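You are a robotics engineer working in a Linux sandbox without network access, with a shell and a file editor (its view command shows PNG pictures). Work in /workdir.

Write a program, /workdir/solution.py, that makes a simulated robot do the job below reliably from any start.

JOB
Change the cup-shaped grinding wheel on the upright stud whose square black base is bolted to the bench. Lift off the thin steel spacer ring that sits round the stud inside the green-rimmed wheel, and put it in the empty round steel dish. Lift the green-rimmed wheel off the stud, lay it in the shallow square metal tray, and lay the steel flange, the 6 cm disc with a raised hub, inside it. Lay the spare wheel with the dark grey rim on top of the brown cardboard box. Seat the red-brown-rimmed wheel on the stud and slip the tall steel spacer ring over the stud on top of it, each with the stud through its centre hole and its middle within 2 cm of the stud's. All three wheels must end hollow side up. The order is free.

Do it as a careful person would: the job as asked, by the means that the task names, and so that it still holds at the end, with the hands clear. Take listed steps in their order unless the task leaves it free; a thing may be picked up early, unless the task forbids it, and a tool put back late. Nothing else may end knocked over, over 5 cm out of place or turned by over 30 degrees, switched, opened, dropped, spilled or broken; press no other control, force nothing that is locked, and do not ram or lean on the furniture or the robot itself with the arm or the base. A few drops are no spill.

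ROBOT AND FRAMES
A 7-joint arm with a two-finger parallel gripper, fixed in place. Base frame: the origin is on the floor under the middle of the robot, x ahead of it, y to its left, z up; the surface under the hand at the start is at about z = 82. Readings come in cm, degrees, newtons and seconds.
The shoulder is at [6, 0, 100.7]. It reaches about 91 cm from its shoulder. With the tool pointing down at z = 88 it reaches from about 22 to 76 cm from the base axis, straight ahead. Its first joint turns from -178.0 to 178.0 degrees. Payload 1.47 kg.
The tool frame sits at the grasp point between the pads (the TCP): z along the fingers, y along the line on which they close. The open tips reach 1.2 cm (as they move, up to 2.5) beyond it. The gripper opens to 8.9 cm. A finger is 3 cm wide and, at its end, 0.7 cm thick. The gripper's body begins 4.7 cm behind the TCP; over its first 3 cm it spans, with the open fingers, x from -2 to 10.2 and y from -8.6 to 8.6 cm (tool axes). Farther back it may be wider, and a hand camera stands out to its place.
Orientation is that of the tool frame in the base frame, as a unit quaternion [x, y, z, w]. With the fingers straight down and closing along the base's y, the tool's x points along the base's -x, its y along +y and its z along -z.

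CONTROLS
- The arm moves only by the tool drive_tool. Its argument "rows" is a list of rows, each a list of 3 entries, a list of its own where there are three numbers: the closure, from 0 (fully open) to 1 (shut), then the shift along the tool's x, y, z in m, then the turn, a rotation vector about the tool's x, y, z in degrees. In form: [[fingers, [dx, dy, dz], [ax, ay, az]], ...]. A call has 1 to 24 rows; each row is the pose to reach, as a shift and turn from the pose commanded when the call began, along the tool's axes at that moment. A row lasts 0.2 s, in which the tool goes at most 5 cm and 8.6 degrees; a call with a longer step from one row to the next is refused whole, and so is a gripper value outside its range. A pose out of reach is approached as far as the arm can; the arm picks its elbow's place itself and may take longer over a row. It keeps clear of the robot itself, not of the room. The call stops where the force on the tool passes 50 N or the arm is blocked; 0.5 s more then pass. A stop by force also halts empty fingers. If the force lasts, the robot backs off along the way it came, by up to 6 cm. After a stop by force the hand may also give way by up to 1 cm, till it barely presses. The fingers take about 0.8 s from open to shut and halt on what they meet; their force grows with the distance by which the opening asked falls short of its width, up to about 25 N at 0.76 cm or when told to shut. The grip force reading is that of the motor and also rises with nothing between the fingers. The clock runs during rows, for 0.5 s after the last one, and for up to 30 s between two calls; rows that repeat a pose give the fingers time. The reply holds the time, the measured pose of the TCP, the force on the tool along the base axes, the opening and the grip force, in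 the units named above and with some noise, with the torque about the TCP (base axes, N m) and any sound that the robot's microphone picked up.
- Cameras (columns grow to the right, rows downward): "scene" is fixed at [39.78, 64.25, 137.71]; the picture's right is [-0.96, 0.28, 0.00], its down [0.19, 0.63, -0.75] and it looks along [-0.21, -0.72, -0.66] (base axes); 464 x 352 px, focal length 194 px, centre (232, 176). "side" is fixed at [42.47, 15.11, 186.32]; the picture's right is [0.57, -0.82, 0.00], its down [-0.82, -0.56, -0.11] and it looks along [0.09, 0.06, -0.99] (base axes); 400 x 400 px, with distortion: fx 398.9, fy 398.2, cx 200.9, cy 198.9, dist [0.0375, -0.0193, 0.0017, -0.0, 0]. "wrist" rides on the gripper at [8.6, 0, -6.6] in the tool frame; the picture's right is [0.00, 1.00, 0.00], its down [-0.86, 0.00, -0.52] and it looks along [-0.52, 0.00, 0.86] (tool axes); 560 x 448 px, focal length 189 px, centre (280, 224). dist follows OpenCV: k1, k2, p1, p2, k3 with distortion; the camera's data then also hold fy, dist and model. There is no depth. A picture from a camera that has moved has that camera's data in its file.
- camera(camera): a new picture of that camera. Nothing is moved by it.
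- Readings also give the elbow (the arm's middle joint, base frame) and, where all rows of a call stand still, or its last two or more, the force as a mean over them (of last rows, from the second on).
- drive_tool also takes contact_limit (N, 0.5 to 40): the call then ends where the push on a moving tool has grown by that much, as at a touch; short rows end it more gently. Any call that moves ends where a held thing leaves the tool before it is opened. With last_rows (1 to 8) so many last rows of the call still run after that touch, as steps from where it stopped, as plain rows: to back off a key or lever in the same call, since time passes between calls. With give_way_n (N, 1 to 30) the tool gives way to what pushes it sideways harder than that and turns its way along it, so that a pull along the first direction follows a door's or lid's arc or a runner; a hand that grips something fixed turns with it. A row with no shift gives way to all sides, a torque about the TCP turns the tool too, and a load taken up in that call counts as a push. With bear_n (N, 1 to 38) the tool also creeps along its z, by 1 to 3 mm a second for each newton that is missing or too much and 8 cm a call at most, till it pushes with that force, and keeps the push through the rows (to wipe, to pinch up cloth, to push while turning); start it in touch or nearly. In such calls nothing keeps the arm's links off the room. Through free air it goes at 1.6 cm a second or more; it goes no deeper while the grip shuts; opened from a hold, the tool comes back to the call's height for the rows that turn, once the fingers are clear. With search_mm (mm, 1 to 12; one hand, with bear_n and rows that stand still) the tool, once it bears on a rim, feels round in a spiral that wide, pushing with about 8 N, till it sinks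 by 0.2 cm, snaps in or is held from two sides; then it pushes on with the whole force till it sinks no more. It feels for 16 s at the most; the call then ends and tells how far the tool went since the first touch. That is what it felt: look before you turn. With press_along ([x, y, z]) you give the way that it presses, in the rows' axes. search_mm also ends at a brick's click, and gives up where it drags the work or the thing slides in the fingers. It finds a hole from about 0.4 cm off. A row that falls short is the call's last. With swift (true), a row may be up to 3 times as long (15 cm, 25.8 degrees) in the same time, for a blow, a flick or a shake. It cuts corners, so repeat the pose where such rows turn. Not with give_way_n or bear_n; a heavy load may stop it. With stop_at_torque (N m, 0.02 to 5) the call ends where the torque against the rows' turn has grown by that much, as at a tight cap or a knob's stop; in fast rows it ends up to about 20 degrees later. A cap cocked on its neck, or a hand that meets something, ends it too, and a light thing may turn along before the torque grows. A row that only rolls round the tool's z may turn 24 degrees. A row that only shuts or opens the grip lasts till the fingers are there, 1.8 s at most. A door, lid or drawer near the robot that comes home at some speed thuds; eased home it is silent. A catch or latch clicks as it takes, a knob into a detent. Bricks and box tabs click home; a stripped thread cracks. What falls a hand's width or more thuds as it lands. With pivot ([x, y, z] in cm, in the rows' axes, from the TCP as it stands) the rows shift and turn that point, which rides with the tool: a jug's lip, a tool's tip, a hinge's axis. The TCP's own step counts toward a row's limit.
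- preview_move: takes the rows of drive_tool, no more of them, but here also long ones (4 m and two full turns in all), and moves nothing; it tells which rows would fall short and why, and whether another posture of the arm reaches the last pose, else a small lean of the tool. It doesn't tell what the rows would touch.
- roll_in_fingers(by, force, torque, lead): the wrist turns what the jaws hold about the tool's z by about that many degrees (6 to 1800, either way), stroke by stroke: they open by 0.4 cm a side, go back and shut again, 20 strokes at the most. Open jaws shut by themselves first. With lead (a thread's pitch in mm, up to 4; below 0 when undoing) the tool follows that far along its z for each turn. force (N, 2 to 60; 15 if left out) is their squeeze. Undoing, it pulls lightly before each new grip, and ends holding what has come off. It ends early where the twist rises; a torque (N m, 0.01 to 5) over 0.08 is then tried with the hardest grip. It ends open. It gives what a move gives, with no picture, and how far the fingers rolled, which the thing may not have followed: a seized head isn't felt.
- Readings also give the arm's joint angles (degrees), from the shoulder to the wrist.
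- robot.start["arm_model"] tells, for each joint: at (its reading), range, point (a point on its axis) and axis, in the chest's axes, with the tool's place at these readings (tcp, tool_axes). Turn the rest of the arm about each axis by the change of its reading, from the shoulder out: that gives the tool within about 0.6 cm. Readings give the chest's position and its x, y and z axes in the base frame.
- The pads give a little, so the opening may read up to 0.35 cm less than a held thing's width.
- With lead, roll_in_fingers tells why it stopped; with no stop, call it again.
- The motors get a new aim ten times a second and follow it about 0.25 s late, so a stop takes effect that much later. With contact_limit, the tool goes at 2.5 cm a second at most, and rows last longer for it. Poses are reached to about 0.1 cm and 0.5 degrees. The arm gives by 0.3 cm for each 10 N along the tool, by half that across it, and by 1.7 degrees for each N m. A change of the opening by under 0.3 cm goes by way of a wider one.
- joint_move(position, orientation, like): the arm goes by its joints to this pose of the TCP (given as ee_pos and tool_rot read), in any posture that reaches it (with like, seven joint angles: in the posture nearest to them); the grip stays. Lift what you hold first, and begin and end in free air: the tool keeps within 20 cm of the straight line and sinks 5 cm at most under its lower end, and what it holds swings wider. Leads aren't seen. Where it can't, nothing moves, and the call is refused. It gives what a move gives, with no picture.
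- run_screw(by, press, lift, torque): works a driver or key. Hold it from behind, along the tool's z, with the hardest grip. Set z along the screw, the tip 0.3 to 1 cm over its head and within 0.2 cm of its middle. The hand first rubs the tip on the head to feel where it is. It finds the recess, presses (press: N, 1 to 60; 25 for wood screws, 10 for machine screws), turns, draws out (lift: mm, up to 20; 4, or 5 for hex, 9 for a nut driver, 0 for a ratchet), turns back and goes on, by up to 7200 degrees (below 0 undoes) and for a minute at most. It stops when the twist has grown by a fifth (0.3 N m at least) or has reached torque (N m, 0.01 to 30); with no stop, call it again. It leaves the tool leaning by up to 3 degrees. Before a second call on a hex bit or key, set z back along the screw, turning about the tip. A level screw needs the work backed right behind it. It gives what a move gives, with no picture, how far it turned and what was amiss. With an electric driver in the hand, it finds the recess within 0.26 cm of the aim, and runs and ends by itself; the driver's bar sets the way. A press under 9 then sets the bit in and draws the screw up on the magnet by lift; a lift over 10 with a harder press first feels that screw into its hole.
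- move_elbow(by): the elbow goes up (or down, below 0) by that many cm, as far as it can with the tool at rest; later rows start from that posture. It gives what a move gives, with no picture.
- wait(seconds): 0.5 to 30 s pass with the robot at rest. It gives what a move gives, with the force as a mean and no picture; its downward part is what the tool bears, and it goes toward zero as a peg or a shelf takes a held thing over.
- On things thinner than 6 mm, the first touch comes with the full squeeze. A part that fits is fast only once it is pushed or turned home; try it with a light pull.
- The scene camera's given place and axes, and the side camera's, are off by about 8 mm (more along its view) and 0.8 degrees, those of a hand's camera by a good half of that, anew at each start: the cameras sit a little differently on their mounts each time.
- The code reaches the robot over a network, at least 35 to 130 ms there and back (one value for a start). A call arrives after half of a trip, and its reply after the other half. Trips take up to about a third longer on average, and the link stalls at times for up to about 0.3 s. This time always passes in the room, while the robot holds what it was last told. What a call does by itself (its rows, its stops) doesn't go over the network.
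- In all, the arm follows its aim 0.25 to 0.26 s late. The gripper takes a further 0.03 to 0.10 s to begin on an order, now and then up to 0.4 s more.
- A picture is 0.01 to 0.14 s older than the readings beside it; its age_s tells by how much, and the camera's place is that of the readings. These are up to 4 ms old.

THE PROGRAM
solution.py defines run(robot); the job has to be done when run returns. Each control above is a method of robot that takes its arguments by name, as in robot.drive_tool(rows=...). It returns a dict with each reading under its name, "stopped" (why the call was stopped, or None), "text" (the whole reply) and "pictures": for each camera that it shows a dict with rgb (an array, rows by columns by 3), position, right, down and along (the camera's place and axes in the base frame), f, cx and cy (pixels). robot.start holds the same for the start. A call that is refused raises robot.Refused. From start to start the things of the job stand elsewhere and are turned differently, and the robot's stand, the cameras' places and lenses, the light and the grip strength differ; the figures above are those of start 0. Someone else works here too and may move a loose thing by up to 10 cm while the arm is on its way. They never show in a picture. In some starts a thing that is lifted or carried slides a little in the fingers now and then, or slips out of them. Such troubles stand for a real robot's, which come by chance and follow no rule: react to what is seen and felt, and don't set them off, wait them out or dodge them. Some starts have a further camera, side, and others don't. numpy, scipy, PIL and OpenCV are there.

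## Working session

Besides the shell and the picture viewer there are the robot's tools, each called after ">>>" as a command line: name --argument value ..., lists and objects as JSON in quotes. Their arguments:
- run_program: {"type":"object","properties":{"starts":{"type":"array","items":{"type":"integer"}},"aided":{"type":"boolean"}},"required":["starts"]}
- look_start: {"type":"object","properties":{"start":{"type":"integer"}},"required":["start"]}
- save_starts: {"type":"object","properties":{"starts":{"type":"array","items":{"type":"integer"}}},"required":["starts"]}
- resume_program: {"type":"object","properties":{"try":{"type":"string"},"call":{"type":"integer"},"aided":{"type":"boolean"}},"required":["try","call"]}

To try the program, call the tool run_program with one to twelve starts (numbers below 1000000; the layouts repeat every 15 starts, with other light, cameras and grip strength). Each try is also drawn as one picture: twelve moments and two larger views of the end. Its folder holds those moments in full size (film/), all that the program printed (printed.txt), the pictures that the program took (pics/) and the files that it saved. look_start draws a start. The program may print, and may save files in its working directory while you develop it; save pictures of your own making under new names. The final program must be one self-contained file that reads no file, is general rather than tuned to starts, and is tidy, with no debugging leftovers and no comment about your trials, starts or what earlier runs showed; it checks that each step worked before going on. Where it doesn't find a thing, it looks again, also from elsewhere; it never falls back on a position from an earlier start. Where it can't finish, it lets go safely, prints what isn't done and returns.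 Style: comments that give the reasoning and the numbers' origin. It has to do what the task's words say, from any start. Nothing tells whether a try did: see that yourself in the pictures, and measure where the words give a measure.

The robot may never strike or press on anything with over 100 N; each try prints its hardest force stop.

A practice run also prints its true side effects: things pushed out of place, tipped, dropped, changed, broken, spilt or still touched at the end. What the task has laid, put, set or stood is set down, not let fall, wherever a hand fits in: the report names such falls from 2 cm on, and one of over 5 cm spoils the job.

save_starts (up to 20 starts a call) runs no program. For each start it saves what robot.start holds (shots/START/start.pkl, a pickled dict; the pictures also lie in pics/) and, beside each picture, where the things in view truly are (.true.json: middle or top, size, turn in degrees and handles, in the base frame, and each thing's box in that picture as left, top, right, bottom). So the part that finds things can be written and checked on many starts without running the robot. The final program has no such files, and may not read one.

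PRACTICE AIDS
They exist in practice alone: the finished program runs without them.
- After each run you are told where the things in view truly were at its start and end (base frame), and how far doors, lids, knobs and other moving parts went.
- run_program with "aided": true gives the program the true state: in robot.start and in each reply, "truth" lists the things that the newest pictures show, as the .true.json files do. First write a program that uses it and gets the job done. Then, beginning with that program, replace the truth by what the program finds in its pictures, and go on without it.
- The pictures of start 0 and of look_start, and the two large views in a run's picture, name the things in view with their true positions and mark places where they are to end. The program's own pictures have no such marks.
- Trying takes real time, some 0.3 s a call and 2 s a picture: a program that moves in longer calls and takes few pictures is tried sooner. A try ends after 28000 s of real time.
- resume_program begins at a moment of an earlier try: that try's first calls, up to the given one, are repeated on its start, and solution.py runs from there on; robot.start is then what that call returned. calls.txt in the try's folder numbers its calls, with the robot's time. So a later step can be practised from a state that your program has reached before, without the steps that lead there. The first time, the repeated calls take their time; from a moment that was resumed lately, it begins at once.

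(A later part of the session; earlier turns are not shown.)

```bash
cd /workdir && ls && wc -l src/*.py && cat dev/build.sh && cat src/00_head.py src/10_shapes.py
```

```text
c.py
dev
pics
runs
shots
solution.py
src
start0
summ.py
v
   80 src/00_head.py
  104 src/10_shapes.py
  168 src/20_hand.py
  168 src/30_view.py
  108 src/40_match.py
  302 src/50_bench.py
  388 src/60_job.py
 1318 total
cd /workdir; cat src/*.py > solution.py; [ "$1" = final ] || cat dev/wrap.py >> solution.py; python -c "import ast;ast.parse(open('solution.py').read())"; wc -l solution.py
"""Change the cup wheel on the stud and put the other parts away.

Only the hand camera is used.  The program surveys the bench, calibrates the
camera on the bench's own texture, and finds the parts by their circles and
squares.  Each part is then looked at closely, gripped, measured in the
fingers, set down by touch, and checked in a new picture.

Units are cm, degrees and newtons, in the base frame unless said otherwise.
A thing's own origin is the middle of its underside, its z axis points up.
"""
import copy
import itertools
from collections import namedtuple
from contextlib import suppress

import cv2
import numpy as np
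from scipy.optimize import least_squares
from scipy.signal import fftconvolve
from scipy.spatial.transform import Rotation

UP = np.array([0.0, 0.0, 1.0])
SHOULDER = np.array([6.0, 0.0, 100.7])      # from the robot's description
BENCH_GUESS = 82.0                          # likewise; the survey measures it


class Setback(Exception):
    """A step went wrong in a way that a fresh attempt may put right."""


# -------------------------------------------------------------------- poses

class Pose(namedtuple("Pose", "place axes")):
    """A position and a rotation matrix; a @ b is the pose b given in the frame a."""

    def __matmul__(self, other):
        return Pose(self.carry(other.place), self.axes @ other.axes)

    def carry(self, points):
        return self.place + points @ self.axes.T

    def inverse(self):
        return Pose(-self.place @ self.axes, self.axes.T)

    def moved(self, shift):
        return Pose(self.place + shift, self.axes)

    def toward(self, other, share):
        """The pose that share of the way to another."""
        twist = turn_vector(other.axes @ self.axes.T)
        return Pose(self.place + share * (other.place - self.place), turn(share * twist) @ self.axes)


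def turn(vector):
    """Rotation matrix for a rotation vector in degrees."""
    return Rotation.from_rotvec(vector, degrees=True).as_matrix()


def turn_vector(axes):
    return Rotation.from_matrix(axes).as_rotvec(degrees=True)


def lean(axes):
    """The rotation vector that tips the vertical onto these axes' z."""
    hinge = np.cross(UP, axes[:, 2])
    return hinge / (np.linalg.norm(hinge) + 1e-9) * np.degrees(np.arccos(min(axes[2, 2], 1)))


def wrap(angle):
    return (angle + 180) % 360 - 180


def azimuth(place):
    """The bearing of a place as seen from the shoulder."""
    return np.degrees(np.arctan2(*(place - SHOULDER)[1::-1]))


def apart(a, b):
    """The level distance between two places."""
    return np.linalg.norm((a - b)[..., :2], axis=-1)


# ---------------------------------------------------------------- the parts

class Shape(namedtuple("Shape", "kind edges bands floor least")):
    """A round or square thing; for a square one, "radius" is half a side.

    The sizes were measured in calibrated close-ups.
    kind:  shapes of one kind can be mistaken for each other; an "arch" is half a circle
    edges: its sharp level edges, as (radius, height, weight in the match)
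    bands: its top view from the outside in, as (radius, height)
    floor: the height at which something put in or on it rests
    least: the lowest match() that counts as seeing it; about three quarters of
           the usual value, and above what other things on a bench reach
    """

    @property
    def radius(self):
        return self.bands[0][0]

    @property
    def height(self):
        return max(height for _, height in self.bands)

    @property
    def square(self):
        return self.kind == "square"


WHEEL = Shape("cup", [(5.0, 3.3, 1), (4.2, 3.3, 1), (1.07, 0.85, 0.7)], [(5.05, 3.3), (4.1, 0.9)], 0.9, 0.46)
DISH = Shape("cup", [(5.5, 4.15, 0.7), (5.08, 3.9, 1), (4.5, 1.1, 1)], [(5.5, 4.2), (4.7, 1.4)], 1.4, 0.38)
FLANGE = Shape("ring", [(3.0, 0.62, 1), (1.92, 1.6, 0.6), (1.06, 1.6, 1)], [(3.0, 0.62), (1.95, 1.6)], 1.6, 0.48)
TALL_RING = Shape("ring", [(1.79, 2.0, 1), (1.07, 2.0, 1)], [(1.8, 2.0)], 2.0, 0.44)
THIN_RING = Shape("ring", [(1.79, 0.8, 1), (1.07, 0.8, 1)], [(1.8, 0.8)], 0.8, 0.36)
TRAY = Shape("square", [(6.38, 1.5, 1), (5.94, 0.7, 1)], [(6.5, 1.8), (5.95, 0.35)], 0.35, 0.5)
BOX = Shape("square", [(5.73, 4.5, 1)], [(5.75, 4.5)], 4.5, 0.55)
STUD = Shape("stud", [(2.74, 4.0, 1), (0.88, 6.75, 1)], [(7.3, 1.8), (3.2, 4.0), (1.0, 6.8)], 4.0, 0.45)

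# A colour patch: radius and height of a line round the thing, and how its two
# colour tones (see View) differ from the bench's.
Colour = namedtuple("Colour", "radius height tones")
GREEN_RIM = Colour(4.6, 3.3, (-0.14, 0.12))
RED_RIM = Colour(4.6, 3.3, (0.43, 0.11))
GREY_RIM = Colour(4.6, 3.3, (0.02, -0.03))
CARDBOARD = Colour(5.3, 4.5, (0.46, 0.31))

# How a part is held.  width: the fingers' opening on it; low: the lowest corner
# of the fingers over its underside; ahead, aside: the fingers' middle from its
# axis; feel: whether that height is found by touch.  A wheel is wider than the
# hand opens, so its wall is pinched.  The flange and the thin ring offer under
# 1 cm of wall: the tips go right down, with their lower corner toward the middle.
Grip = namedtuple("Grip", "width opening low ahead aside feel")
BY_WALL = Grip(1.15, 3.0, 1.25, 0.0, 4.45, False)
BY_HUB = Grip(3.8, 4.8, 0.62, 0.5, 0.0, True)
ROUND_THIN = Grip(3.55, 4.6, 0.0, 0.4, 0.0, True)
ROUND_TALL = Grip(3.55, 5.0, 0.4, 0.0, 0.0, False)
LET_GO = 0.9            # opening by this much frees a part, and still fits in wheel and tray


def outline(shape, count=56):
    """Points on a shape's edges, the edges' directions there, and weights."""
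    angle = (np.arange(count) + 0.5) * (np.pi if shape.kind == "arch" else 2 * np.pi) / count
    flat = np.c_[np.cos(angle), np.sin(angle), 0 * angle]
    along = np.cross(UP, flat)
    if shape.square:
        # The tray's corners are rounded, so only 85 % of each side is used.
        normal = np.round(flat / np.abs(flat).max(1, keepdims=True) * 0.5001)
        along = np.cross(UP, normal)
        flat = normal + 0.85 * along * np.arcsin(np.sum(flat * along, 1, keepdims=True)) / (np.pi / 4)
    points = np.vstack([r * flat + h * UP for r, h, _ in shape.edges])
    weights = np.repeat([w for _, _, w in shape.edges], count)
    return points, np.tile(along, (len(shape.edges), 1)), weights / weights.sum()


def rings(shape, *levels):
    """Points on lines round a shape, each given as (radius, height)."""
    return outline(shape._replace(edges=[(radius, height, 1) for radius, height in levels]), 32)[0]


class Thing:
    """One of the job's things, and where it was last seen."""

    def __init__(self, name, shape, colour=None, grip=None):
        self.name, self.shape, self.colour, self.grip = name, shape, colour, grip
        self.pose, self.sure = None, False
        self.blocked = []       # poses from which the hand failed to get at it

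    @property
    def place(self):
        return self.pose.place

    def hull(self):
        """Points that enclose it, in its own frame."""
        return rings(self.shape, (self.shape.radius, 0), *self.shape.bands)

    def radial(self, points):
        """How far out points are, measured as its radius is."""
        local = np.abs(self.pose.inverse().carry(points)[..., :2])
        return local.max(-1) if self.shape.square else np.linalg.norm(local, axis=-1)


def stand_off(part):
    """How far short of its holder a carried part must stop so as not to hide it from the camera."""
    return 2 * part.shape.radius - 2.6
```

```bash
cd /workdir && cat src/20_hand.py src/30_view.py
```

```text
# ------------------------------------------------------------- hand and arm

FULL_OPENING = 8.88
CAMERA = np.array([8.6, 0.0, -6.6])         # in the tool frame, as described


def facing(heading, tilt):
    """Tool axes with the camera toward a bearing and the fingers tilted that way."""
    return turn(heading * UP) @ turn([0, -tilt, 0]) @ np.diag([1.0, -1.0, -1.0])


def tip_reach(opening):
    """How far the fingertips stand beyond the TCP.

    The fingers swing on 5.5 cm links; this fits touches of the bench at five
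    openings (1.25 cm when open, 2.5 cm when nearly shut) within 0.05 cm.
    """
    return np.sqrt(5.5 ** 2 - (opening / 2 - 0.89) ** 2) - 2.97


def hand_blocks(opening):
    """Fingers, links and palm as blocks of eight corners, in the tool frame.

    They are drawn to cover the hand in its own camera's pictures.
    """
    tip, half = tip_reach(opening), opening / 2
    blocks = []
    for side in (-1, 1):
        # Each block: half width along x, then (y from, y to, z) at both ends.
        for width, *ends in (
                (1.5, (half, half + 0.7, tip), (half, half + 0.75, tip - 2.0)),
                (1.6, (half, half + 1.25, tip - 2.0), (half, half + 1.4, tip - 4.2)),
                (1.7, (half + 0.3, half + 1.7, tip - 4.0), (half, half + 3.0, tip - 6.4)),
                (2.0, (half, half + 3.9, tip - 6.4), (0, 6.0, -6.5)),
                (3.5, (0, 3.4, -4.7), (0, 4.9, -7.0))):
            blocks.append([(x, side * y, z) for *ys, z in ends for y in ys for x in (-width, width)])
    return np.array(blocks)


def hand_points(opening):
    """Points all over the hand and under its camera, for judging clearance."""
    blocks = hand_blocks(opening)
    halfway = (blocks[:, :, None] + blocks[:, None]) / 2
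    camera = [(x, y, -4.7) for x in (5, 7.5, 10.2) for y in (-4.5, -1.5, 1.5, 4.5)]
    return np.unique(np.vstack([halfway.reshape(-1, 3), camera]), axis=0)


def overreach(tool):
    """By how much a tool pose is beyond the arm's easy reach; 0 within it.

    From the arm's model: the wrist lies 24.7 cm behind the TCP and 7.6 cm off
    the tool's axis, and can be 12.4 to 64.9 cm from the shoulder.  The hand
    also has to keep 17 cm from the arm's own column.
    """
    way = tool.axes.T @ (tool.place - SHOULDER) - 24.7 * UP
    span = np.hypot(way[2], np.hypot(*way[:2]) - 7.6)
    return max(span - 63.2, 17 - span, 17 - apart(tool.place, SHOULDER), 0)


class Arm:
    """Moves the tool, and notices when the fingers have lost what they held."""

    def __init__(self, robot):
        self.robot, self.closure, self.held_width = robot, 0.0, 0.0
        self.read(robot.start)

    def read(self, reply, meant=None):
        self.pose = Pose(np.array(reply["ee_pos"]), Rotation.from_quat(reply["tool_rot"]).as_matrix())
        self.opening, self.stopped = reply["grip_width"], reply["stopped"]
        self.elbow, self.joints = reply["elbow"][2], reply["joint angles"]
        # Rows count from the commanded pose, which isn't reported.  The arm ends
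        # within 0.1 cm of it, anew each time, so the readings are averaged in.
        reached = meant and not self.stopped and np.linalg.norm(meant.place - self.pose.place) < 0.5
        self.aim = meant.toward(self.pose, 0.4) if reached else self.pose
        if self.opening < self.held_width - 0.6:
            self.held_width = 0.0
            raise Setback("it slipped out of the fingers")

    def call(self, control, meant=None, **arguments):
        try:
            self.read(control(**arguments), meant)
        except self.robot.Refused as refusal:
            raise Setback(f"the robot refused a move: {refusal}") from refusal

    def drive(self, poses, **options):
        """Go through poses, one a row.  False if the move was stopped or fell short."""
        for first in range(0, len(poses), 24):
            batch = poses[first:first + 24]
            steps = [self.aim.inverse() @ pose for pose in batch]
            rows = [[self.closure, (step.place / 100).tolist(), turn_vector(step.axes).tolist()] for step in steps]
            self.call(self.robot.drive_tool, batch[-1], rows=rows, **options)
            if self.stopped:
                if self.held_width and "left the tool" in self.stopped:
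                    self.call(self.robot.wait, seconds=1)       # lets empty fingers shut
                return False
            short = self.pose.inverse() @ batch[-1]
            if np.linalg.norm(short.place) > 0.8 or np.linalg.norm(turn_vector(short.axes)) > 2.5:
                return False
        return True

    def line(self, target, step, **options):
        """Go straight to a pose, `step` cm a row."""
        way = self.aim.inverse() @ target
        count = int(max(np.linalg.norm(way.place) / step, np.linalg.norm(turn_vector(way.axes)) / 5)) + 1
        return self.drive([self.aim.toward(target, row / count) for row in range(1, count + 1)], **options)

    def rest(self):
        """The arm sways by a millimetre when a move returns, and a picture may be 0.14 s old."""
        self.call(self.robot.wait, self.aim, seconds=0.6)

    def settle(self, target):
        """Take out the millimetre or two by which a move falls short."""
        for _ in range(3):
            if np.linalg.norm(target.place - self.aim.place) > 0.04:
                self.line(target, 0.5)

    def feel(self, target):
        """Creep toward a pose; True if something was touched on the way.

        At 1 cm/s the arm's 0.25 s lag and its stiffness add 8 N at the most.
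        """
        self.line(target, 0.2, contact_limit=3)
        return bool(self.stopped)

    def feel_for_hole(self):
        """Bear straight down and feel round in a spiral until the load sinks."""
        self.call(self.robot.drive_tool, rows=[[self.closure, [0, 0, 0], [0, 0, 0]]] * 3, bear_n=8, search_mm=3,
                  press_along=(-self.pose.axes[2]).tolist())

    def open_to(self, opening):
        self.closure = float(np.clip(1 - opening / FULL_OPENING, 0, 1))
        self.drive([self.aim])

    def arcs(self, target, humps):
        """Ways to a pose: the straight one, and ones that bow to either side and upward by `humps`.

        The hand turns by way of "camera outward", where the last joint is in
        the middle of its range.
        """
        start = self.aim
        first, last = (np.degrees(np.arctan2(p.axes[0, 1], -p.axes[1, 1])) for p in (start, target))
        by_joint = azimuth(start.place) - self.joints[6]
        first = by_joint + wrap(first - by_joint)
        last = azimuth(target.place) + wrap(last - azimuth(target.place))
        tipping = turn_vector(turn(-last * UP) @ target.axes @ start.axes.T @ turn(first * UP))
        shift = target.place - start.place
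        for hump, side in itertools.product(humps, (0, 0.15, -0.15, 0.3, -0.3, 0.45, -0.45)):
            bow = 4 * (side * np.cross(UP, shift) + hump * UP)
            # 3.3 cm and 6 degrees a row at the most: well within a row's limits.
            count = int(max(np.linalg.norm([shift + bow, shift - bow], axis=1).max() / 3.3,
                            np.hypot(last - first, np.linalg.norm(tipping)) / 6)) + 1
            yield [Pose(start.place + t * shift + t * (1 - t) * bow,
                        turn((first + t * (last - first)) * UP) @ turn(t * tipping) @ turn(-first * UP) @ start.axes)
                   for t in np.arange(1, count + 1) / count]

    def raise_elbow(self):
        """The elbow creeps sideways and down over many moves; keep it well over the bench."""
        if self.elbow < SHOULDER[2] + 17:
            self.call(self.robot.move_elbow, by=30)

    def untwist(self):
        """Take up the plain posture at this pose: elbow over the shoulder, no link rolled."""
        with suppress(Setback):
            self.call(self.robot.joint_move, position=self.pose.place.tolist(),
                      orientation=Rotation.from_matrix(self.pose.axes).as_quat().tolist(),
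                      like=[float(azimuth(self.pose.place)), 0, 0, 120, 0, 60, 0])


# --------------------------------------------------------------- the camera

FAINT = 0.03            # log brightness per pixel: about the bench's own mottling


class Mount:
    """How the hand camera truly sits, and the true height of the bench.

    The given camera place is off by several millimetres, the stud's fit
    allows one.  The bench is flat and mottled, so a speck seen in two
    pictures must give the same point on it; that fixes the seven unknowns.
    """

    def __init__(self):
        self.shift, self.twist, self.bench = np.zeros(3), np.zeros(3), BENCH_GUESS
        self.specks, self.pairs = [], []

    def add(self, view):
        """Match the picture's specks with those of the earlier pictures."""
        grey = cv2.cvtColor(view.rgb, cv2.COLOR_RGB2GRAY)
        keys, marks = cv2.SIFT_create(1500, contrastThreshold=0.006).detectAndCompute(grey, view.clear())
        if len(keys) < 20:
            return
        # OpenCV's SIFT reports its points a quarter of a pixel too far on.
        rays = np.c_[(np.array([k.pt for k in keys]) - 0.25 - view.centre) / view.f, np.ones(len(keys))]
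        for other, other_rays, other_marks in self.specks:
            found = [(a.queryIdx, a.trainIdx) for a, b in cv2.BFMatcher().knnMatch(marks, other_marks, k=2)
                     if a.distance < 0.8 * b.distance]
            if len(found) >= 8:
                mine, theirs = np.array(found).T
                self.pairs.append(((view, rays[mine]), (other, other_rays[theirs])))
        self.specks.append((view, rays, marks))

    def gaps(self, x):
        """For each matched speck, how far its two bench points differ, in pixels."""
        twist, gaps = turn(x[3:6]), []
        for pair in self.pairs:
            spots, depths = [], []
            for view, rays in pair:
                eye = view.given_place + view.given_axes @ x[:3]
                way = rays @ (view.given_axes @ twist).T
                depth = (x[6] - eye[2]) / np.minimum(way[:, 2], -0.05)
                spots.append(eye[:2] + depth[:, None] * way[:, :2])
                depths.append(depth / view.f)
            gaps.append((spots[0] - spots[1]) / np.hypot(*depths)[:, None])
        return np.vstack(gaps)

    def calibrate(self, views):
        """Fit the mount to these pictures and all earlier ones."""
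        for view in views:
            self.add(view)
        if not self.pairs:
            return
        x = np.r_[self.shift, self.twist, self.bench]
        x[6] = max(x[6] + np.arange(-10, 10.1, 0.5),
                   key=lambda z: np.sum(np.hypot(*self.gaps(np.r_[x[:6], z]).T) < 3))
        for gate in (10, 4, 1.5):
            near = np.hypot(*self.gaps(x).T) < gate
            # The weak pull toward zero is the stated error: 0.5 cm, 0.5 degrees.
            x = least_squares(lambda x: np.r_[self.gaps(x)[near].ravel(), 0.5 * x[:6]], x,
                              loss="soft_l1", f_scale=gate / 5).x
        self.shift, self.twist, self.bench = x[:3], x[3:6], x[6]


def sample(image, pixels):
    """The image's values at an array of (column, row) places; 0 outside it."""
    flat = pixels.reshape(-1, pixels.shape[-2], 2).astype(np.float32)
    return cv2.remap(image, flat, None, cv2.INTER_LINEAR).reshape(pixels.shape[:-1] + image.shape[2:])


def edge_field(image):
    """Edge strength (0 to 1) and direction of a colour image, as a doubled angle.

    Steel turns from dark to glaring with the angle of view, so the sign of an
    edge says nothing and its strength little: it saturates beyond FAINT.
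    """
    gx, gy = (cv2.Sobel(image, cv2.CV_32F, *order, scale=1 / 8) for order in ((1, 0), (0, 1)))
    xx, yy, xy = (np.einsum("ijk,ijk->ij", a, b) for a, b in ((gx, gx), (gy, gy), (gx, gy)))
    strength = np.sqrt(xx + yy)
    return np.dstack([xx - yy, 2 * xy]) / (strength * (strength + FAINT) + 1e-9)[..., None]


class View:
    """A picture of the hand camera, and the tool's pose at that time."""

    def __init__(self, picture, mount, tool, opening):
        self.mount, self.tool = mount, tool
        self.f, self.rgb = picture["f"], np.asarray(picture["rgb"], np.uint8)
        self.centre = np.array([picture["cx"], picture["cy"]]) - 0.5     # pixel 0 spans 0 to 1
        self.lens = np.array([[self.f, 0, self.centre[0]], [0, self.f, self.centre[1]], [0, 0, 1]])
        if picture.get("dist") is not None:
            real = self.lens.copy()
            real[1, 1] = picture.get("fy", self.f)
            self.rgb = cv2.undistort(self.rgb, real, np.array(picture["dist"], float), None, self.lens)
        self.given_place = np.array(picture["position"], float)
        self.given_axes = Rotation.from_matrix(
            np.column_stack([picture[k] for k in ("right", "down", "along")])).as_matrix()
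        # Logarithms take out the light; brightness and two colour differences
        # follow, the latter doubled since the rims differ from the bench in hue.
        red, green, blue = np.moveaxis(np.log(self.rgb.astype(np.float32) + 12), 2, 0)
        # Colour is grainier than brightness, so it is smoothed more.
        self.tones = np.dstack([cv2.GaussianBlur((red + green + blue) / 3, (0, 0), 0.5),
                                cv2.GaussianBlur(np.dstack([2 * (red - green), green - blue]), (0, 0), 1.2)])
        self.hulls, self.fields = list(tool.carry(hand_blocks(opening))), {}

    @property
    def eye(self):
        return self.given_place + self.given_axes @ self.mount.shift

    @property
    def axes(self):
        return self.given_axes @ turn(self.mount.twist)

    def project(self, points):
        local = (points - self.eye) @ self.axes
        return local[..., :2] / np.maximum(local[..., 2:], 0.5) * self.f + self.centre

    def without(self, hulls):
        """The same view, with what lies behind these point clouds left out."""
        view = copy.copy(self)
        view.hulls, view.fields = self.hulls + hulls, {}
        return view

    def clear(self):
        """Mask of the pixels that nothing known hides, with a margin of 3."""
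        mask = np.ones(self.rgb.shape[:2], np.uint8)
        for hull in self.hulls:
            cv2.fillConvexPoly(mask, cv2.convexHull(np.round(self.project(hull)).astype(np.int32)), 0)
        return cv2.erode(mask, np.ones((7, 7), np.uint8), borderValue=0)

    def downward(self):
        """1 for the clear pixels that look down within 58 degrees of plumb, else 0."""
        row, column = np.indices(self.rgb.shape[:2])
        rays = np.dstack([column - self.centre[0], row - self.centre[1], np.full(row.shape, self.f)])
        steep = -rays @ self.axes[2] > np.cos(np.radians(58)) * np.linalg.norm(rays, axis=2)
        return np.float32(steep * self.clear())

    def edges(self, blur):
        """The blurred edge field and, as a third layer, where it may be used."""
        if blur not in self.fields:
            field = np.dstack([edge_field(self.tones), np.ones(self.rgb.shape[:2], np.float32)])
            self.fields[blur] = cv2.GaussianBlur(field * self.clear()[..., None], (0, 0), blur)
        return self.fields[blur]


class Grid:
    """A rectangle of the bench, in cells; rows run along y, columns along x."""

    def __init__(self, low, high, step):
        self.low, self.step = np.array(low, float), step
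        self.size = tuple(int(n) + 1 for n in (np.array(high) - self.low) / step)

    def place(self, row, column):
        return self.low + self.step * np.stack([column, row], -1)

    def cell(self, points):
        return (np.asarray(points)[..., :2] - self.low) / self.step

    def places(self):
        return self.place(*np.indices(self.size[::-1]))

    def lay(self, image, view, z):
        """A view's image as it falls on the cells when they are lifted to height z."""
        plane = np.column_stack([[self.step, 0, 0], [0, self.step, 0], np.r_[self.low, z] - view.eye])
        return cv2.warpPerspective(image, view.lens @ view.axes.T @ plane, self.size,
                                   flags=cv2.INTER_LINEAR | cv2.WARP_INVERSE_MAP)
```

```bash
cd /workdir && cat src/40_match.py src/50_bench.py
```

```text
# ------------------------------------------------------------ finding shapes

ENOUGH_SEEN = 0.4       # of a shape's edges; with less, a few stray ones could look like it


def match(shape, places, axes, views, blur, enough=ENOUGH_SEEN):
    """How well a shape's edges show at each of many poses: 0 by chance, 1 at best."""
    points, along, weights = (a.astype(np.float32) for a in outline(shape))
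    hits = seen = 0
    for view in views:
        into_camera = (view.axes.T @ axes).astype(np.float32)
        x, y, z = np.moveaxis(into_camera @ points.T + np.float32((places - view.eye) @ view.axes)[..., None], 1, 0)
        tx, ty, tz = np.moveaxis(into_camera @ along.T, 1, 0)
        dx, dy, z = tx * z - x * tz, ty * z - y * tz, np.maximum(z, 0.5) / view.f
        field = sample(view.edges(blur), np.dstack([x / z, y / z]) + np.float32(view.centre))
        agreement = field[..., 0] * (dy * dy - dx * dx) - field[..., 1] * 2 * dx * dy
        hits += agreement / (dx * dx + dy * dy + 1e-9) @ weights
        seen += field[..., 2] @ weights
    return hits / np.maximum(seen, enough)


def fit(shape, guess, views, spread, pull=0.0):
    """The pose near a guess at which a shape matches best, and that match.

    `spread` is the doubt along and about the shape's own x, y and z; a step of
    that size costs `pull`.  Random poses are drawn, each round from the cloud
    of the last round's best, first on blurred edges and then on sharp ones.
    """
    spread, random = np.array(spread, float), np.random.default_rng(0)
    free = np.count_nonzero(spread)
    mean, cloud, count = np.zeros(6), np.diag(spread > 0).astype(float), 50 * free

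    def poses(steps):
        return guess.carry((steps * spread)[:, :3]), guess.axes @ turn((steps * spread)[:, 3:])

    for blur in [2.0] * free + [0.7] * (free + 3):
        steps = random.multivariate_normal(mean, cloud, count)
        score = match(shape, *poses(steps), views, blur) - pull * np.sqrt(1 + np.sum(steps ** 2, 1))
        best = steps[np.argsort(-score)[:count // 7]]
        cloud = 0.3 * cloud + 0.7 * (best - mean).T @ (best - mean) / len(best)
        mean = best.mean(0)
    places, axes = poses(mean[None])
    return Pose(places[0], axes[0]), match(shape, places, axes, views, 0.7)[0]


def shows_colour(thing, pose, views):
    """Whether a third or more of a thing's colour patch looks right."""
    if thing.colour is None:
        return True
    points, errors = pose.carry(rings(thing.shape, thing.colour[:2])), []
    for view in views:
        pixels, clear = view.project(points)[None], view.clear()
        # Most of any picture is grey bench, so its median takes out the colour cast.
        tones = sample(view.tones, pixels) - np.median(view.tones[clear > 0], 0)
        errors += list(np.linalg.norm(tones[sample(clear, pixels) > 0][:, 1:] - thing.colour.tones, axis=1))
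    allowed = 0.06 + 0.25 * np.linalg.norm(thing.colour.tones)
    return len(errors) > 0 and np.percentile(errors, 33) < allowed


class Scan:
    """Searches views for shapes that stand upright anywhere in a rectangle."""

    def __init__(self, views, low, high):
        self.grid, self.levels = Grid(low, high, 0.2), {}
        self.views = [(view, view.downward()) for view in views]

    def level(self, z):
        """All views' edges laid on the level z and summed, and how many see each cell.

        Edges that truly lie at that height fall on one another there.
        """
        z = round(z, 1)
        if z not in self.levels:
            field = count = 0
            for view, usable in self.views:
                seen = self.grid.lay(usable, view, z)
                field += edge_field(self.grid.lay(view.tones, view, z)) * seen[..., None]
                count += seen
            self.levels[z] = cv2.GaussianBlur(field, (0, 0), 0.7) @ np.complex64([1, 1j]), count
        return self.levels[z]

    def scores(self, shape, base, axes):
        """What match() would give at every cell, as one convolution per edge."""
        hits, seen, half = 0, 0, int(1.5 * shape.radius / self.grid.step)
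        for radius, height, weight in shape.edges:
            points, along, _ = outline(shape._replace(edges=[(radius, height, 1)]), 240)
            column, row = np.round(half - points @ axes[:2].T / self.grid.step).astype(int).T
            kernel = np.zeros((2 * half + 1,) * 2, np.complex64)
            np.add.at(kernel, (row, column), -(along @ axes[:2].T @ [1, -1j]) ** 2 / 240)
            field, count = self.level(base + height)
            hits += weight * fftconvolve(field, kernel, "same").real
            # The constant makes what one view shows count less than what several do.
            seen += weight * (cv2.blur(count, (int(2 * radius / self.grid.step),) * 2) + 0.3)
        return hits / seen

    def peaks(self, shape, base, count):
        """Poses of the best matches for a shape whose underside is at z = base."""
        yaws = range(0, 90, 5) if shape.square else [0]
        scores = np.array([self.scores(shape, base, turn(yaw * UP)) for yaw in yaws])
        score, found = scores.max(0), []
        for _ in range(count):
            row, column = np.unravel_index(score.argmax(), score.shape)
            found.append(Pose(np.r_[self.grid.place(row, column), base],
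                              turn(yaws[scores[:, row, column].argmax()] * UP)))
            cv2.circle(score, (int(column), int(row)), int(shape.radius / self.grid.step), -1, -1)
        return found


# --------------------------------------------------- what is known of the bench

REACH = 16, 84                  # from the shoulder, with the hand tilted as far as it goes here
AREA = (0, -75), (100, 85)      # that reach in front of the robot, and the things at its edge
CLUTTER = 5.5                   # the height assumed for things that aren't the job's
TALL = 24                       # and for those that can't be seen over: a spray bottle's
CARRY = 9.5                     # clears the tallest of the job's things, a wheel on the box, by 1.7
STILL = (0.3, 0.3, 0, 0, 0, 1)          # doubts for fit(): something that stands as before
FALLEN = (0.4, 0.4, 0.6, 7, 7, 3)       # something that may lean on another thing
ON_EDGE = (0.3, 0, 0.3, 0, 6, 0)        # a part that stands on its edge, with its y axis up


def threaded(shape, base):
    """A part as it looks on the stud, `base` over the bench: the stud's top hides its hole."""
    radius, height, weight = STUD.edges[-1]
    return shape._replace(edges=shape.edges[:-1] + [(radius, height - base, weight)])


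def spread_for(shape, doubts):
    """A round thing's turn about its own axis can't be seen and is left alone."""
    return np.array(doubts) * [1, 1, 1, 1, 1, shape.square]


class Bench:
    """The job's things, and where else the bench isn't bare."""

    def __init__(self):
        self.mount = Mount()
        self.stud = Thing("stud", STUD)
        self.green = Thing("green-rimmed wheel", WHEEL, GREEN_RIM, BY_WALL)
        self.red = Thing("red-brown-rimmed wheel", WHEEL, RED_RIM, BY_WALL)
        self.grey = Thing("grey-rimmed wheel", WHEEL, GREY_RIM, BY_WALL)
        self.dish = Thing("dish", DISH)
        self.tray = Thing("tray", TRAY)
        self.box = Thing("box", BOX, CARDBOARD)
        self.flange = Thing("flange", FLANGE, grip=BY_HUB)
        self.tall = Thing("tall ring", TALL_RING, grip=ROUND_TALL)
        self.thin = Thing("thin ring", THIN_RING, grip=ROUND_THIN)
        # In this order each one is found before those it could be taken for.
        self.loose = [self.red, self.grey, self.dish, self.box, self.tray, self.flange, self.tall]
        self.things = [self.stud, self.green, self.thin] + self.loose
        self.held = None
        self.grid = Grid(*AREA, 0.25)
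        # The distance to the nearest clutter, and to the nearest that may be tall.
        self.room = self.headroom = np.full(self.grid.size[::-1], 99, np.float32)

    @property
    def level(self):
        return self.mount.bench

    def others(self, thing=None):
        return [other for other in self.things if other.pose and other not in (thing, self.held)]

    def in_reach(self, places):
        distance = apart(places, SHOULDER)
        return (REACH[0] < distance) & (distance < REACH[1])

    def on_stud(self, place):
        return bool(self.stud.pose) and apart(place, self.stud.place) < 0.7 and place[2] < self.level + STUD.height - 0.5

    def tops(self, points, margin, but=None):
        """The z of the highest of the job's things within `margin` of each point."""
        top = np.full(points.shape[:-1], self.level)
        for thing in self.others(but):
            radial, bands = thing.radial(points), thing.shape.bands
            for (outer, height), (inner, _) in zip(bands, bands[1:] + [(0, 0)]):
                within = (inner - margin <= radial) & (radial < outer + margin)
                top = np.where(within, np.maximum(top, thing.place[2] + height), top)
        return top

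    def obstacles(self, points, margin, but=None):
        """Like tops(), with the clutter."""
        cluttered = sample(self.room, self.grid.cell(points)[None])[0] < margin
        return np.maximum(self.tops(points, margin, but), self.level + CLUTTER * cluttered)

    def exposure(self, points):
        """From 0 to 1: how near the nearest of some points comes to what may be tall, from 7 cm to touching."""
        distance = sample(self.headroom, self.grid.cell(points)[None])[0] + 99 * (points[:, 2] > self.level + TALL)
        return max(1 - distance.min() / 7, 0) ** 2

    def bare_places(self, margin, but=None):
        """Places on the bench, 0.5 cm apart and within reach, that have nothing within `margin`."""
        places = self.grid.places()[::2, ::2]
        places = np.dstack([places, np.full(places.shape[:2], self.level)])
        return places[(self.obstacles(places, margin, but) <= self.level) & self.in_reach(places)]

    def resting(self, thing, pose):
        """Where a thing would stand if it went straight down from a pose."""
        upright = turn(-lean(pose.axes)) @ pose.axes
        # What bears it is looked for just outside its hole, and must be lower than it is.
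        below = [other.place[2] + other.shape.floor for other in self.others(thing)
                 if other.radial(pose.place) < other.shape.radius - 2 and other.place[2] < pose.place[2] - 0.1
                 and (other is not self.stud or apart(pose.place, other.place) < 1)]
        return Pose(np.r_[pose.place[:2], max(below, default=self.level)], upright)

    # Seeing

    def bare_in(self, views):
        """For each view, the cells where it and another, laid on the bench, show the same faint mottling."""
        laid, likeness = [], np.zeros((len(views),) + self.room.shape)
        for view in views:
            grey, usable = (self.grid.lay(a, view, self.level) for a in (view.tones[..., 0], view.downward()))
            detail = cv2.GaussianBlur(grey, (0, 0), 1) - cv2.GaussianBlur(grey, (0, 0), 2.5)
            typical = np.median(np.abs(detail[usable > 0.99]))
            # A thing's own edges, far stronger than the mottling, can agree by chance.
            usable = cv2.erode(np.uint8((usable > 0.99) & (np.abs(detail) < 6 * typical)), None)
            laid.append((np.tanh(detail / (1.5 * typical)), usable))
        for (i, (a, a_usable)), (j, (b, b_usable)) in itertools.combinations(enumerate(laid), 2):
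            shared, whole = (cv2.GaussianBlur(c, (0, 0), 2.6) for c in (2 * a * b, a * a + b * b + 1e-6))
            likeness[[i, j]] = np.maximum(likeness[[i, j]], shared / whole * a_usable * b_usable)
        return np.uint8(likeness > 0.7)

    def map_clutter(self, views):
        """Map where the bench isn't bare, and where what stands on it may reach up to the travelling hand."""
        # Gaps under 2 cm in a thing and specks under 1.5 cm on the bench are noise.
        gap, speck = (cv2.getStructuringElement(cv2.MORPH_ELLIPSE, (n, n)) for n in (9, 7))
        seen = self.bare_in(views)
        bare = cv2.morphologyEx(seen.max(0), cv2.MORPH_OPEN, gap)
        if not bare.any():
            return
        beyond = cv2.fillConvexPoly(np.ones_like(bare), cv2.convexHull(cv2.findNonZero(bare)), 0)
        places = np.dstack([self.grid.places(), np.zeros(bare.shape)])
        for thing in self.others():
            bare[thing.radial(places) < thing.shape.radius + 1.5] = 1
        bare = cv2.morphologyEx(bare, cv2.MORPH_CLOSE, speck)
        # Something may be tall where the pictures show it within the bench's outline,
        # unless a line of sight to bare bench passes through there at carrying height.
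        hulls = [thing.pose.carry(thing.hull()) for thing in self.others()]
        unseen = sum(self.grid.lay(view.without(hulls).downward(), view, self.level) for view in views) < 1.5
        free = bare | beyond | unseen
        for view, cells in zip(views, seen):
            farther = (view.eye[2] - self.level) / (view.eye[2] - self.level - CARRY)
            behind = self.grid.cell(view.eye[:2] + farther * (self.grid.places() - view.eye[:2]))
            free |= sample(cv2.morphologyEx(cells, cv2.MORPH_OPEN, gap), behind)
        free = cv2.morphologyEx(free, cv2.MORPH_CLOSE, gap, iterations=2)
        self.room, self.headroom = (cv2.distanceTransform(a, cv2.DIST_L2, 5) * self.grid.step for a in (bare, free))

    def appearance(self, thing, place):
        return threaded(thing.shape, place[2] - self.level) if thing.grip and self.on_stud(place) else thing.shape

    def riders(self, thing):
        """The parts that lie in or on a thing."""
        return [other for other in self.others(thing) if thing.pose
                and other.place[2] > thing.place[2] + 0.2 and apart(other.place, thing.place) < 3]

    def unhidden(self, thing, view):
        """The view without what lies on a thing, and what stands between it and the camera."""
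        before = [other for other in self.others(thing) if apart(other.place, view.eye) < apart(thing.place, view.eye)
                  and other.radial(thing.place) > other.shape.radius and apart(other.place, thing.place) > 3]
        return view.without([other.pose.carry(other.hull()) for other in before + self.riders(thing)])

    def taken(self, thing, place):
        """Whether what shows at a place is already accounted for by another thing."""
        fits_stud = thing in (self.green, self.red, self.thin, self.tall)
        return any(apart(place, other.place) < 1.8 for other in self.others(thing)
                   if other.shape.kind == thing.shape.kind or other is self.stud and not fits_stud)

    def choose(self, thing, views, fits):
        """Take the best of some (pose, match) that passes for the thing; False if none does."""
        for pose, score in sorted(fits, key=lambda found: -found[1]):
            if (score > thing.shape.least and self.in_reach(pose.place)
                    and not self.taken(thing, pose.place) and shows_colour(thing, pose, views)):
                thing.pose, thing.sure = pose, True
                return True
        return False

    def find_stud(self, views, scan):
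        """Find the stud by the green-rimmed wheel on it, with the thin ring inside that."""
        shape = threaded(WHEEL, STUD.floor)
        peaks = scan.peaks(shape, self.level + STUD.floor, 3)
        if self.choose(self.green, views, [fit(shape, peak, views, spread_for(shape, STILL)) for peak in peaks]):
            self.stud.pose, self.stud.sure = self.green.pose.moved(-STUD.floor * UP), True
            self.thin.pose, self.thin.sure = self.green.pose.moved(WHEEL.floor * UP), True

    def find_loose(self, views, scan):
        """Find those of the things that stand on the bench that aren't known yet."""
        for thing in self.loose:
            if not thing.pose:
                peaks = [peak for peak in scan.peaks(thing.shape, self.level, 5) if not self.taken(thing, peak.place)]
                spread = spread_for(thing.shape, STILL)
                self.choose(thing, views, [fit(thing.shape, peak, views, spread) for peak in peaks[:3]])

    def check(self, thing, view):
        """Whether a thing is still where it was; if so its place is refined."""
        pose, score = fit(self.appearance(thing, thing.place), thing.pose, [self.unhidden(thing, view)],
                          spread_for(thing.shape, STILL), pull=0.03)
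        thing.sure = score > thing.shape.least and apart(pose.place, thing.place) < 0.8
        if thing.sure:
            thing.pose = pose
        return thing.sure

    def still_there(self, thing, view):
        """A coarser check, for when most of a thing may be hidden: does the rest show?"""
        shape, view = self.appearance(thing, thing.place), self.unhidden(thing, view)
        points, _, weights = outline(shape)
        seen = sample(view.clear(), view.project(thing.pose.carry(points))[None])[0] @ weights
        _, score = fit(shape, thing.pose, [view], spread_for(shape, STILL) / 3, pull=0.02)
        return seen < 0.12 or score * max(ENOUGH_SEEN / seen, 1) > 0.7 * shape.least

    def search(self, thing, views, low, high):
        """Look all over a rectangle for a thing that was moved or fell, wherever it lies."""
        views = [view.without([other.pose.carry(other.hull()) for other in self.riders(thing)]) for view in views]
        scan = Scan(views, low, high)
        # It may lie on anything; a peak shows if the height is right within 0.7 cm.
        peaks = [peak for base in (0, 1.3, 2.6, 4.0, 5.3) for peak in scan.peaks(thing.shape, self.level + base, 4)
                 if not self.taken(thing, peak.place)]
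        peaks.sort(key=lambda peak: -match(thing.shape, peak.place[None], peak.axes[None], views, 0.7)[0])
        fits = [fit(thing.shape, peak, views, spread_for(thing.shape, FALLEN)) for peak in peaks[:4]]
        places = [pose for pose, _ in fits] + ([thing.pose] if thing.pose else [])
        # More freedom always matches a little better, even where the thing would be sunk in the bench.
        fits = [(pose, score - 0.04) for pose, score in fits
                if pose.carry(thing.hull())[:, 2].min() > self.level - 0.5 and np.linalg.norm(lean(pose.axes)) < 35]
        for pose in places:
            pose = self.resting(thing, pose.moved(0.3 * UP))
            fits.append(fit(self.appearance(thing, pose.place), pose, views, spread_for(thing.shape, STILL)))
        return self.choose(thing, views, fits)

    def on_edge(self, part, views):
        """The pose of a part that stands on its edge on bare bench, or None."""
        def scores(places, axes, blur):
            # In a single view any straight edge passes for a disc seen edge-on, so several must agree.
            return match(shape, places, axes[None], views, blur, enough=2.5)

        # From above, the upper halves of its outer edges show, now with that of its underside.
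        radius, peaks = part.shape.radius, []
        edges = [(r, height, 1) for r, height, _ in part.shape.edges[:-1]] + [(radius, 0, 1)]
        shape = part.shape._replace(kind="arch", edges=edges)
        views = [view.without([other.pose.carry(other.hull()) for other in self.others(part)]) for view in views]
        places = self.bare_places(radius + 2, part) + radius * UP
        for yaw, first in itertools.product(range(0, 360, 12), range(0, len(places), 5000)):
            some, axes = places[first:first + 5000], turn(yaw * UP) @ turn([90, 0, 0])
            rough = scores(some, axes, 2.0)
            peaks += [(rough[best], Pose(some[best], axes)) for best in np.argsort(-rough)[:5]]
        peaks.sort(key=lambda peak: -peak[0])
        poses = [fit(shape, pose, views, ON_EDGE)[0] for _, pose in peaks[:25]]
        fine = [scores(pose.place[None], pose.axes, 0.7)[0] for pose in poses]
        # Upright steel mirrors the bench and shows faintly: 0.35 or so, against 0.2 by chance.
        return poses[np.argmax(fine)] if max(fine, default=0) > 0.28 else None

    def lies_right(self, part, holder):
        """Whether a part, as last seen, lies level in or on its holder and well within it."""
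        leeway = 0.5 if self.on_stud(holder.place) else 2.0 if holder is self.box else 1.2 + 1.8 * (holder is self.dish)
        return (holder.radial(part.place) < leeway and np.linalg.norm(lean(part.pose.axes)) < 8
                and abs(part.place[2] - holder.place[2] - holder.shape.floor) < 0.6)

    # Planning

    def best_heading(self, part, pose, hold, opening, stand_off=0.0):
        """The cost and the pose of the best way to have the hand on a part at a pose.

        The parts are round, so the hand may come from any side.  Being out of
        reach costs most, then touching things, then coming near them.
        """
        points, options = hand_points(opening), []
        for offset in range(-90, 91, 15):
            turned = Pose(pose.place, turn(lean(pose.axes)) @ turn((azimuth(pose.place) + offset) * UP))
            tool = turned @ hold
            above = tool.moved((self.level + CARRY - pose.place[2]) * UP)
            cost = 20 * sum(map(overreach, (tool, above, above.moved(-stand_off * turned.axes[:, 0]))))
            hand = tool.carry(points)
            for margin, weight in ((0.2, 1.0), (1.2, 0.1)):
                cost += weight * np.clip(self.obstacles(hand, margin, part) - hand[:, 2] - 0.05, 0, 1).sum()
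            cost += 2 * self.exposure(hand)
            cost += 0.5 * (offset / 60) ** 2 + np.degrees(np.arccos(min(-tool.axes[2, 2], 1))) / 20
            if not stand_off:
                cost += sum(5 * max(tool.axes[:, 1] @ tried.axes[:, 1], 0) ** 8
                            for tried in part.blocked if apart(tried.place, pose.place) < 1)
            options.append((cost, turned))
        return min(options, key=lambda option: option[0])

    def goal(self, part, holder, hold):
        """The cost and the pose of the best way to set a held part in or on its holder."""
        place = np.r_[holder.place[:2], holder.place[2] + holder.shape.floor]
        if self.on_stud(holder.place):
            place[:2] = self.stud.place[:2]
        cost, pose = self.best_heading(part, Pose(place, np.eye(3)), hold, part.grip.width + LET_GO, stand_off(part))
        if holder is self.tray:
            # The tray leaves 0.9 cm round the wheel; the outer finger gets more of that.
            pose = pose.moved(-0.3 * np.sign(hold.place[1]) * pose.axes[:, 1])
        return cost, pose

    def plan_hold(self, part, holder):
        """The tool's pose in the part's frame that suits both ends; turns the part's frame to it."""
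        grip, options = part.grip, []
        for tilt, side in itertools.product(range(0, 33, 4), (1, -1) if grip.aside else (0,)):
            axes, slope = facing(0, tilt), np.radians(tilt)
            # The fingers are 3 cm wide; their middle crosses the part's wall halfway up the grip.
            tips = np.array([grip.ahead + (part.shape.height - grip.low) / 2 * np.tan(slope), side * grip.aside,
                             grip.low + 1.5 * np.sin(slope)])
            hold = Pose(tips - tip_reach(grip.width) * axes[:, 2], axes)
            cost, pose = self.best_heading(part, part.pose, hold, grip.opening)
            options.append((cost + self.goal(part, holder, hold)[0], hold, pose))
        _, hold, part.pose = min(options, key=lambda option: option[0])
        return hold

    def free_spot(self, part, near):
        """The nearest place in easy reach with 5 cm of bare bench all round a part, or None."""
        places = self.bare_places(part.shape.radius + 5)
        places = places[abs(apart(places, SHOULDER) - 48) < 20]
        return places[apart(places, near).argmin()] if len(places) else None
```

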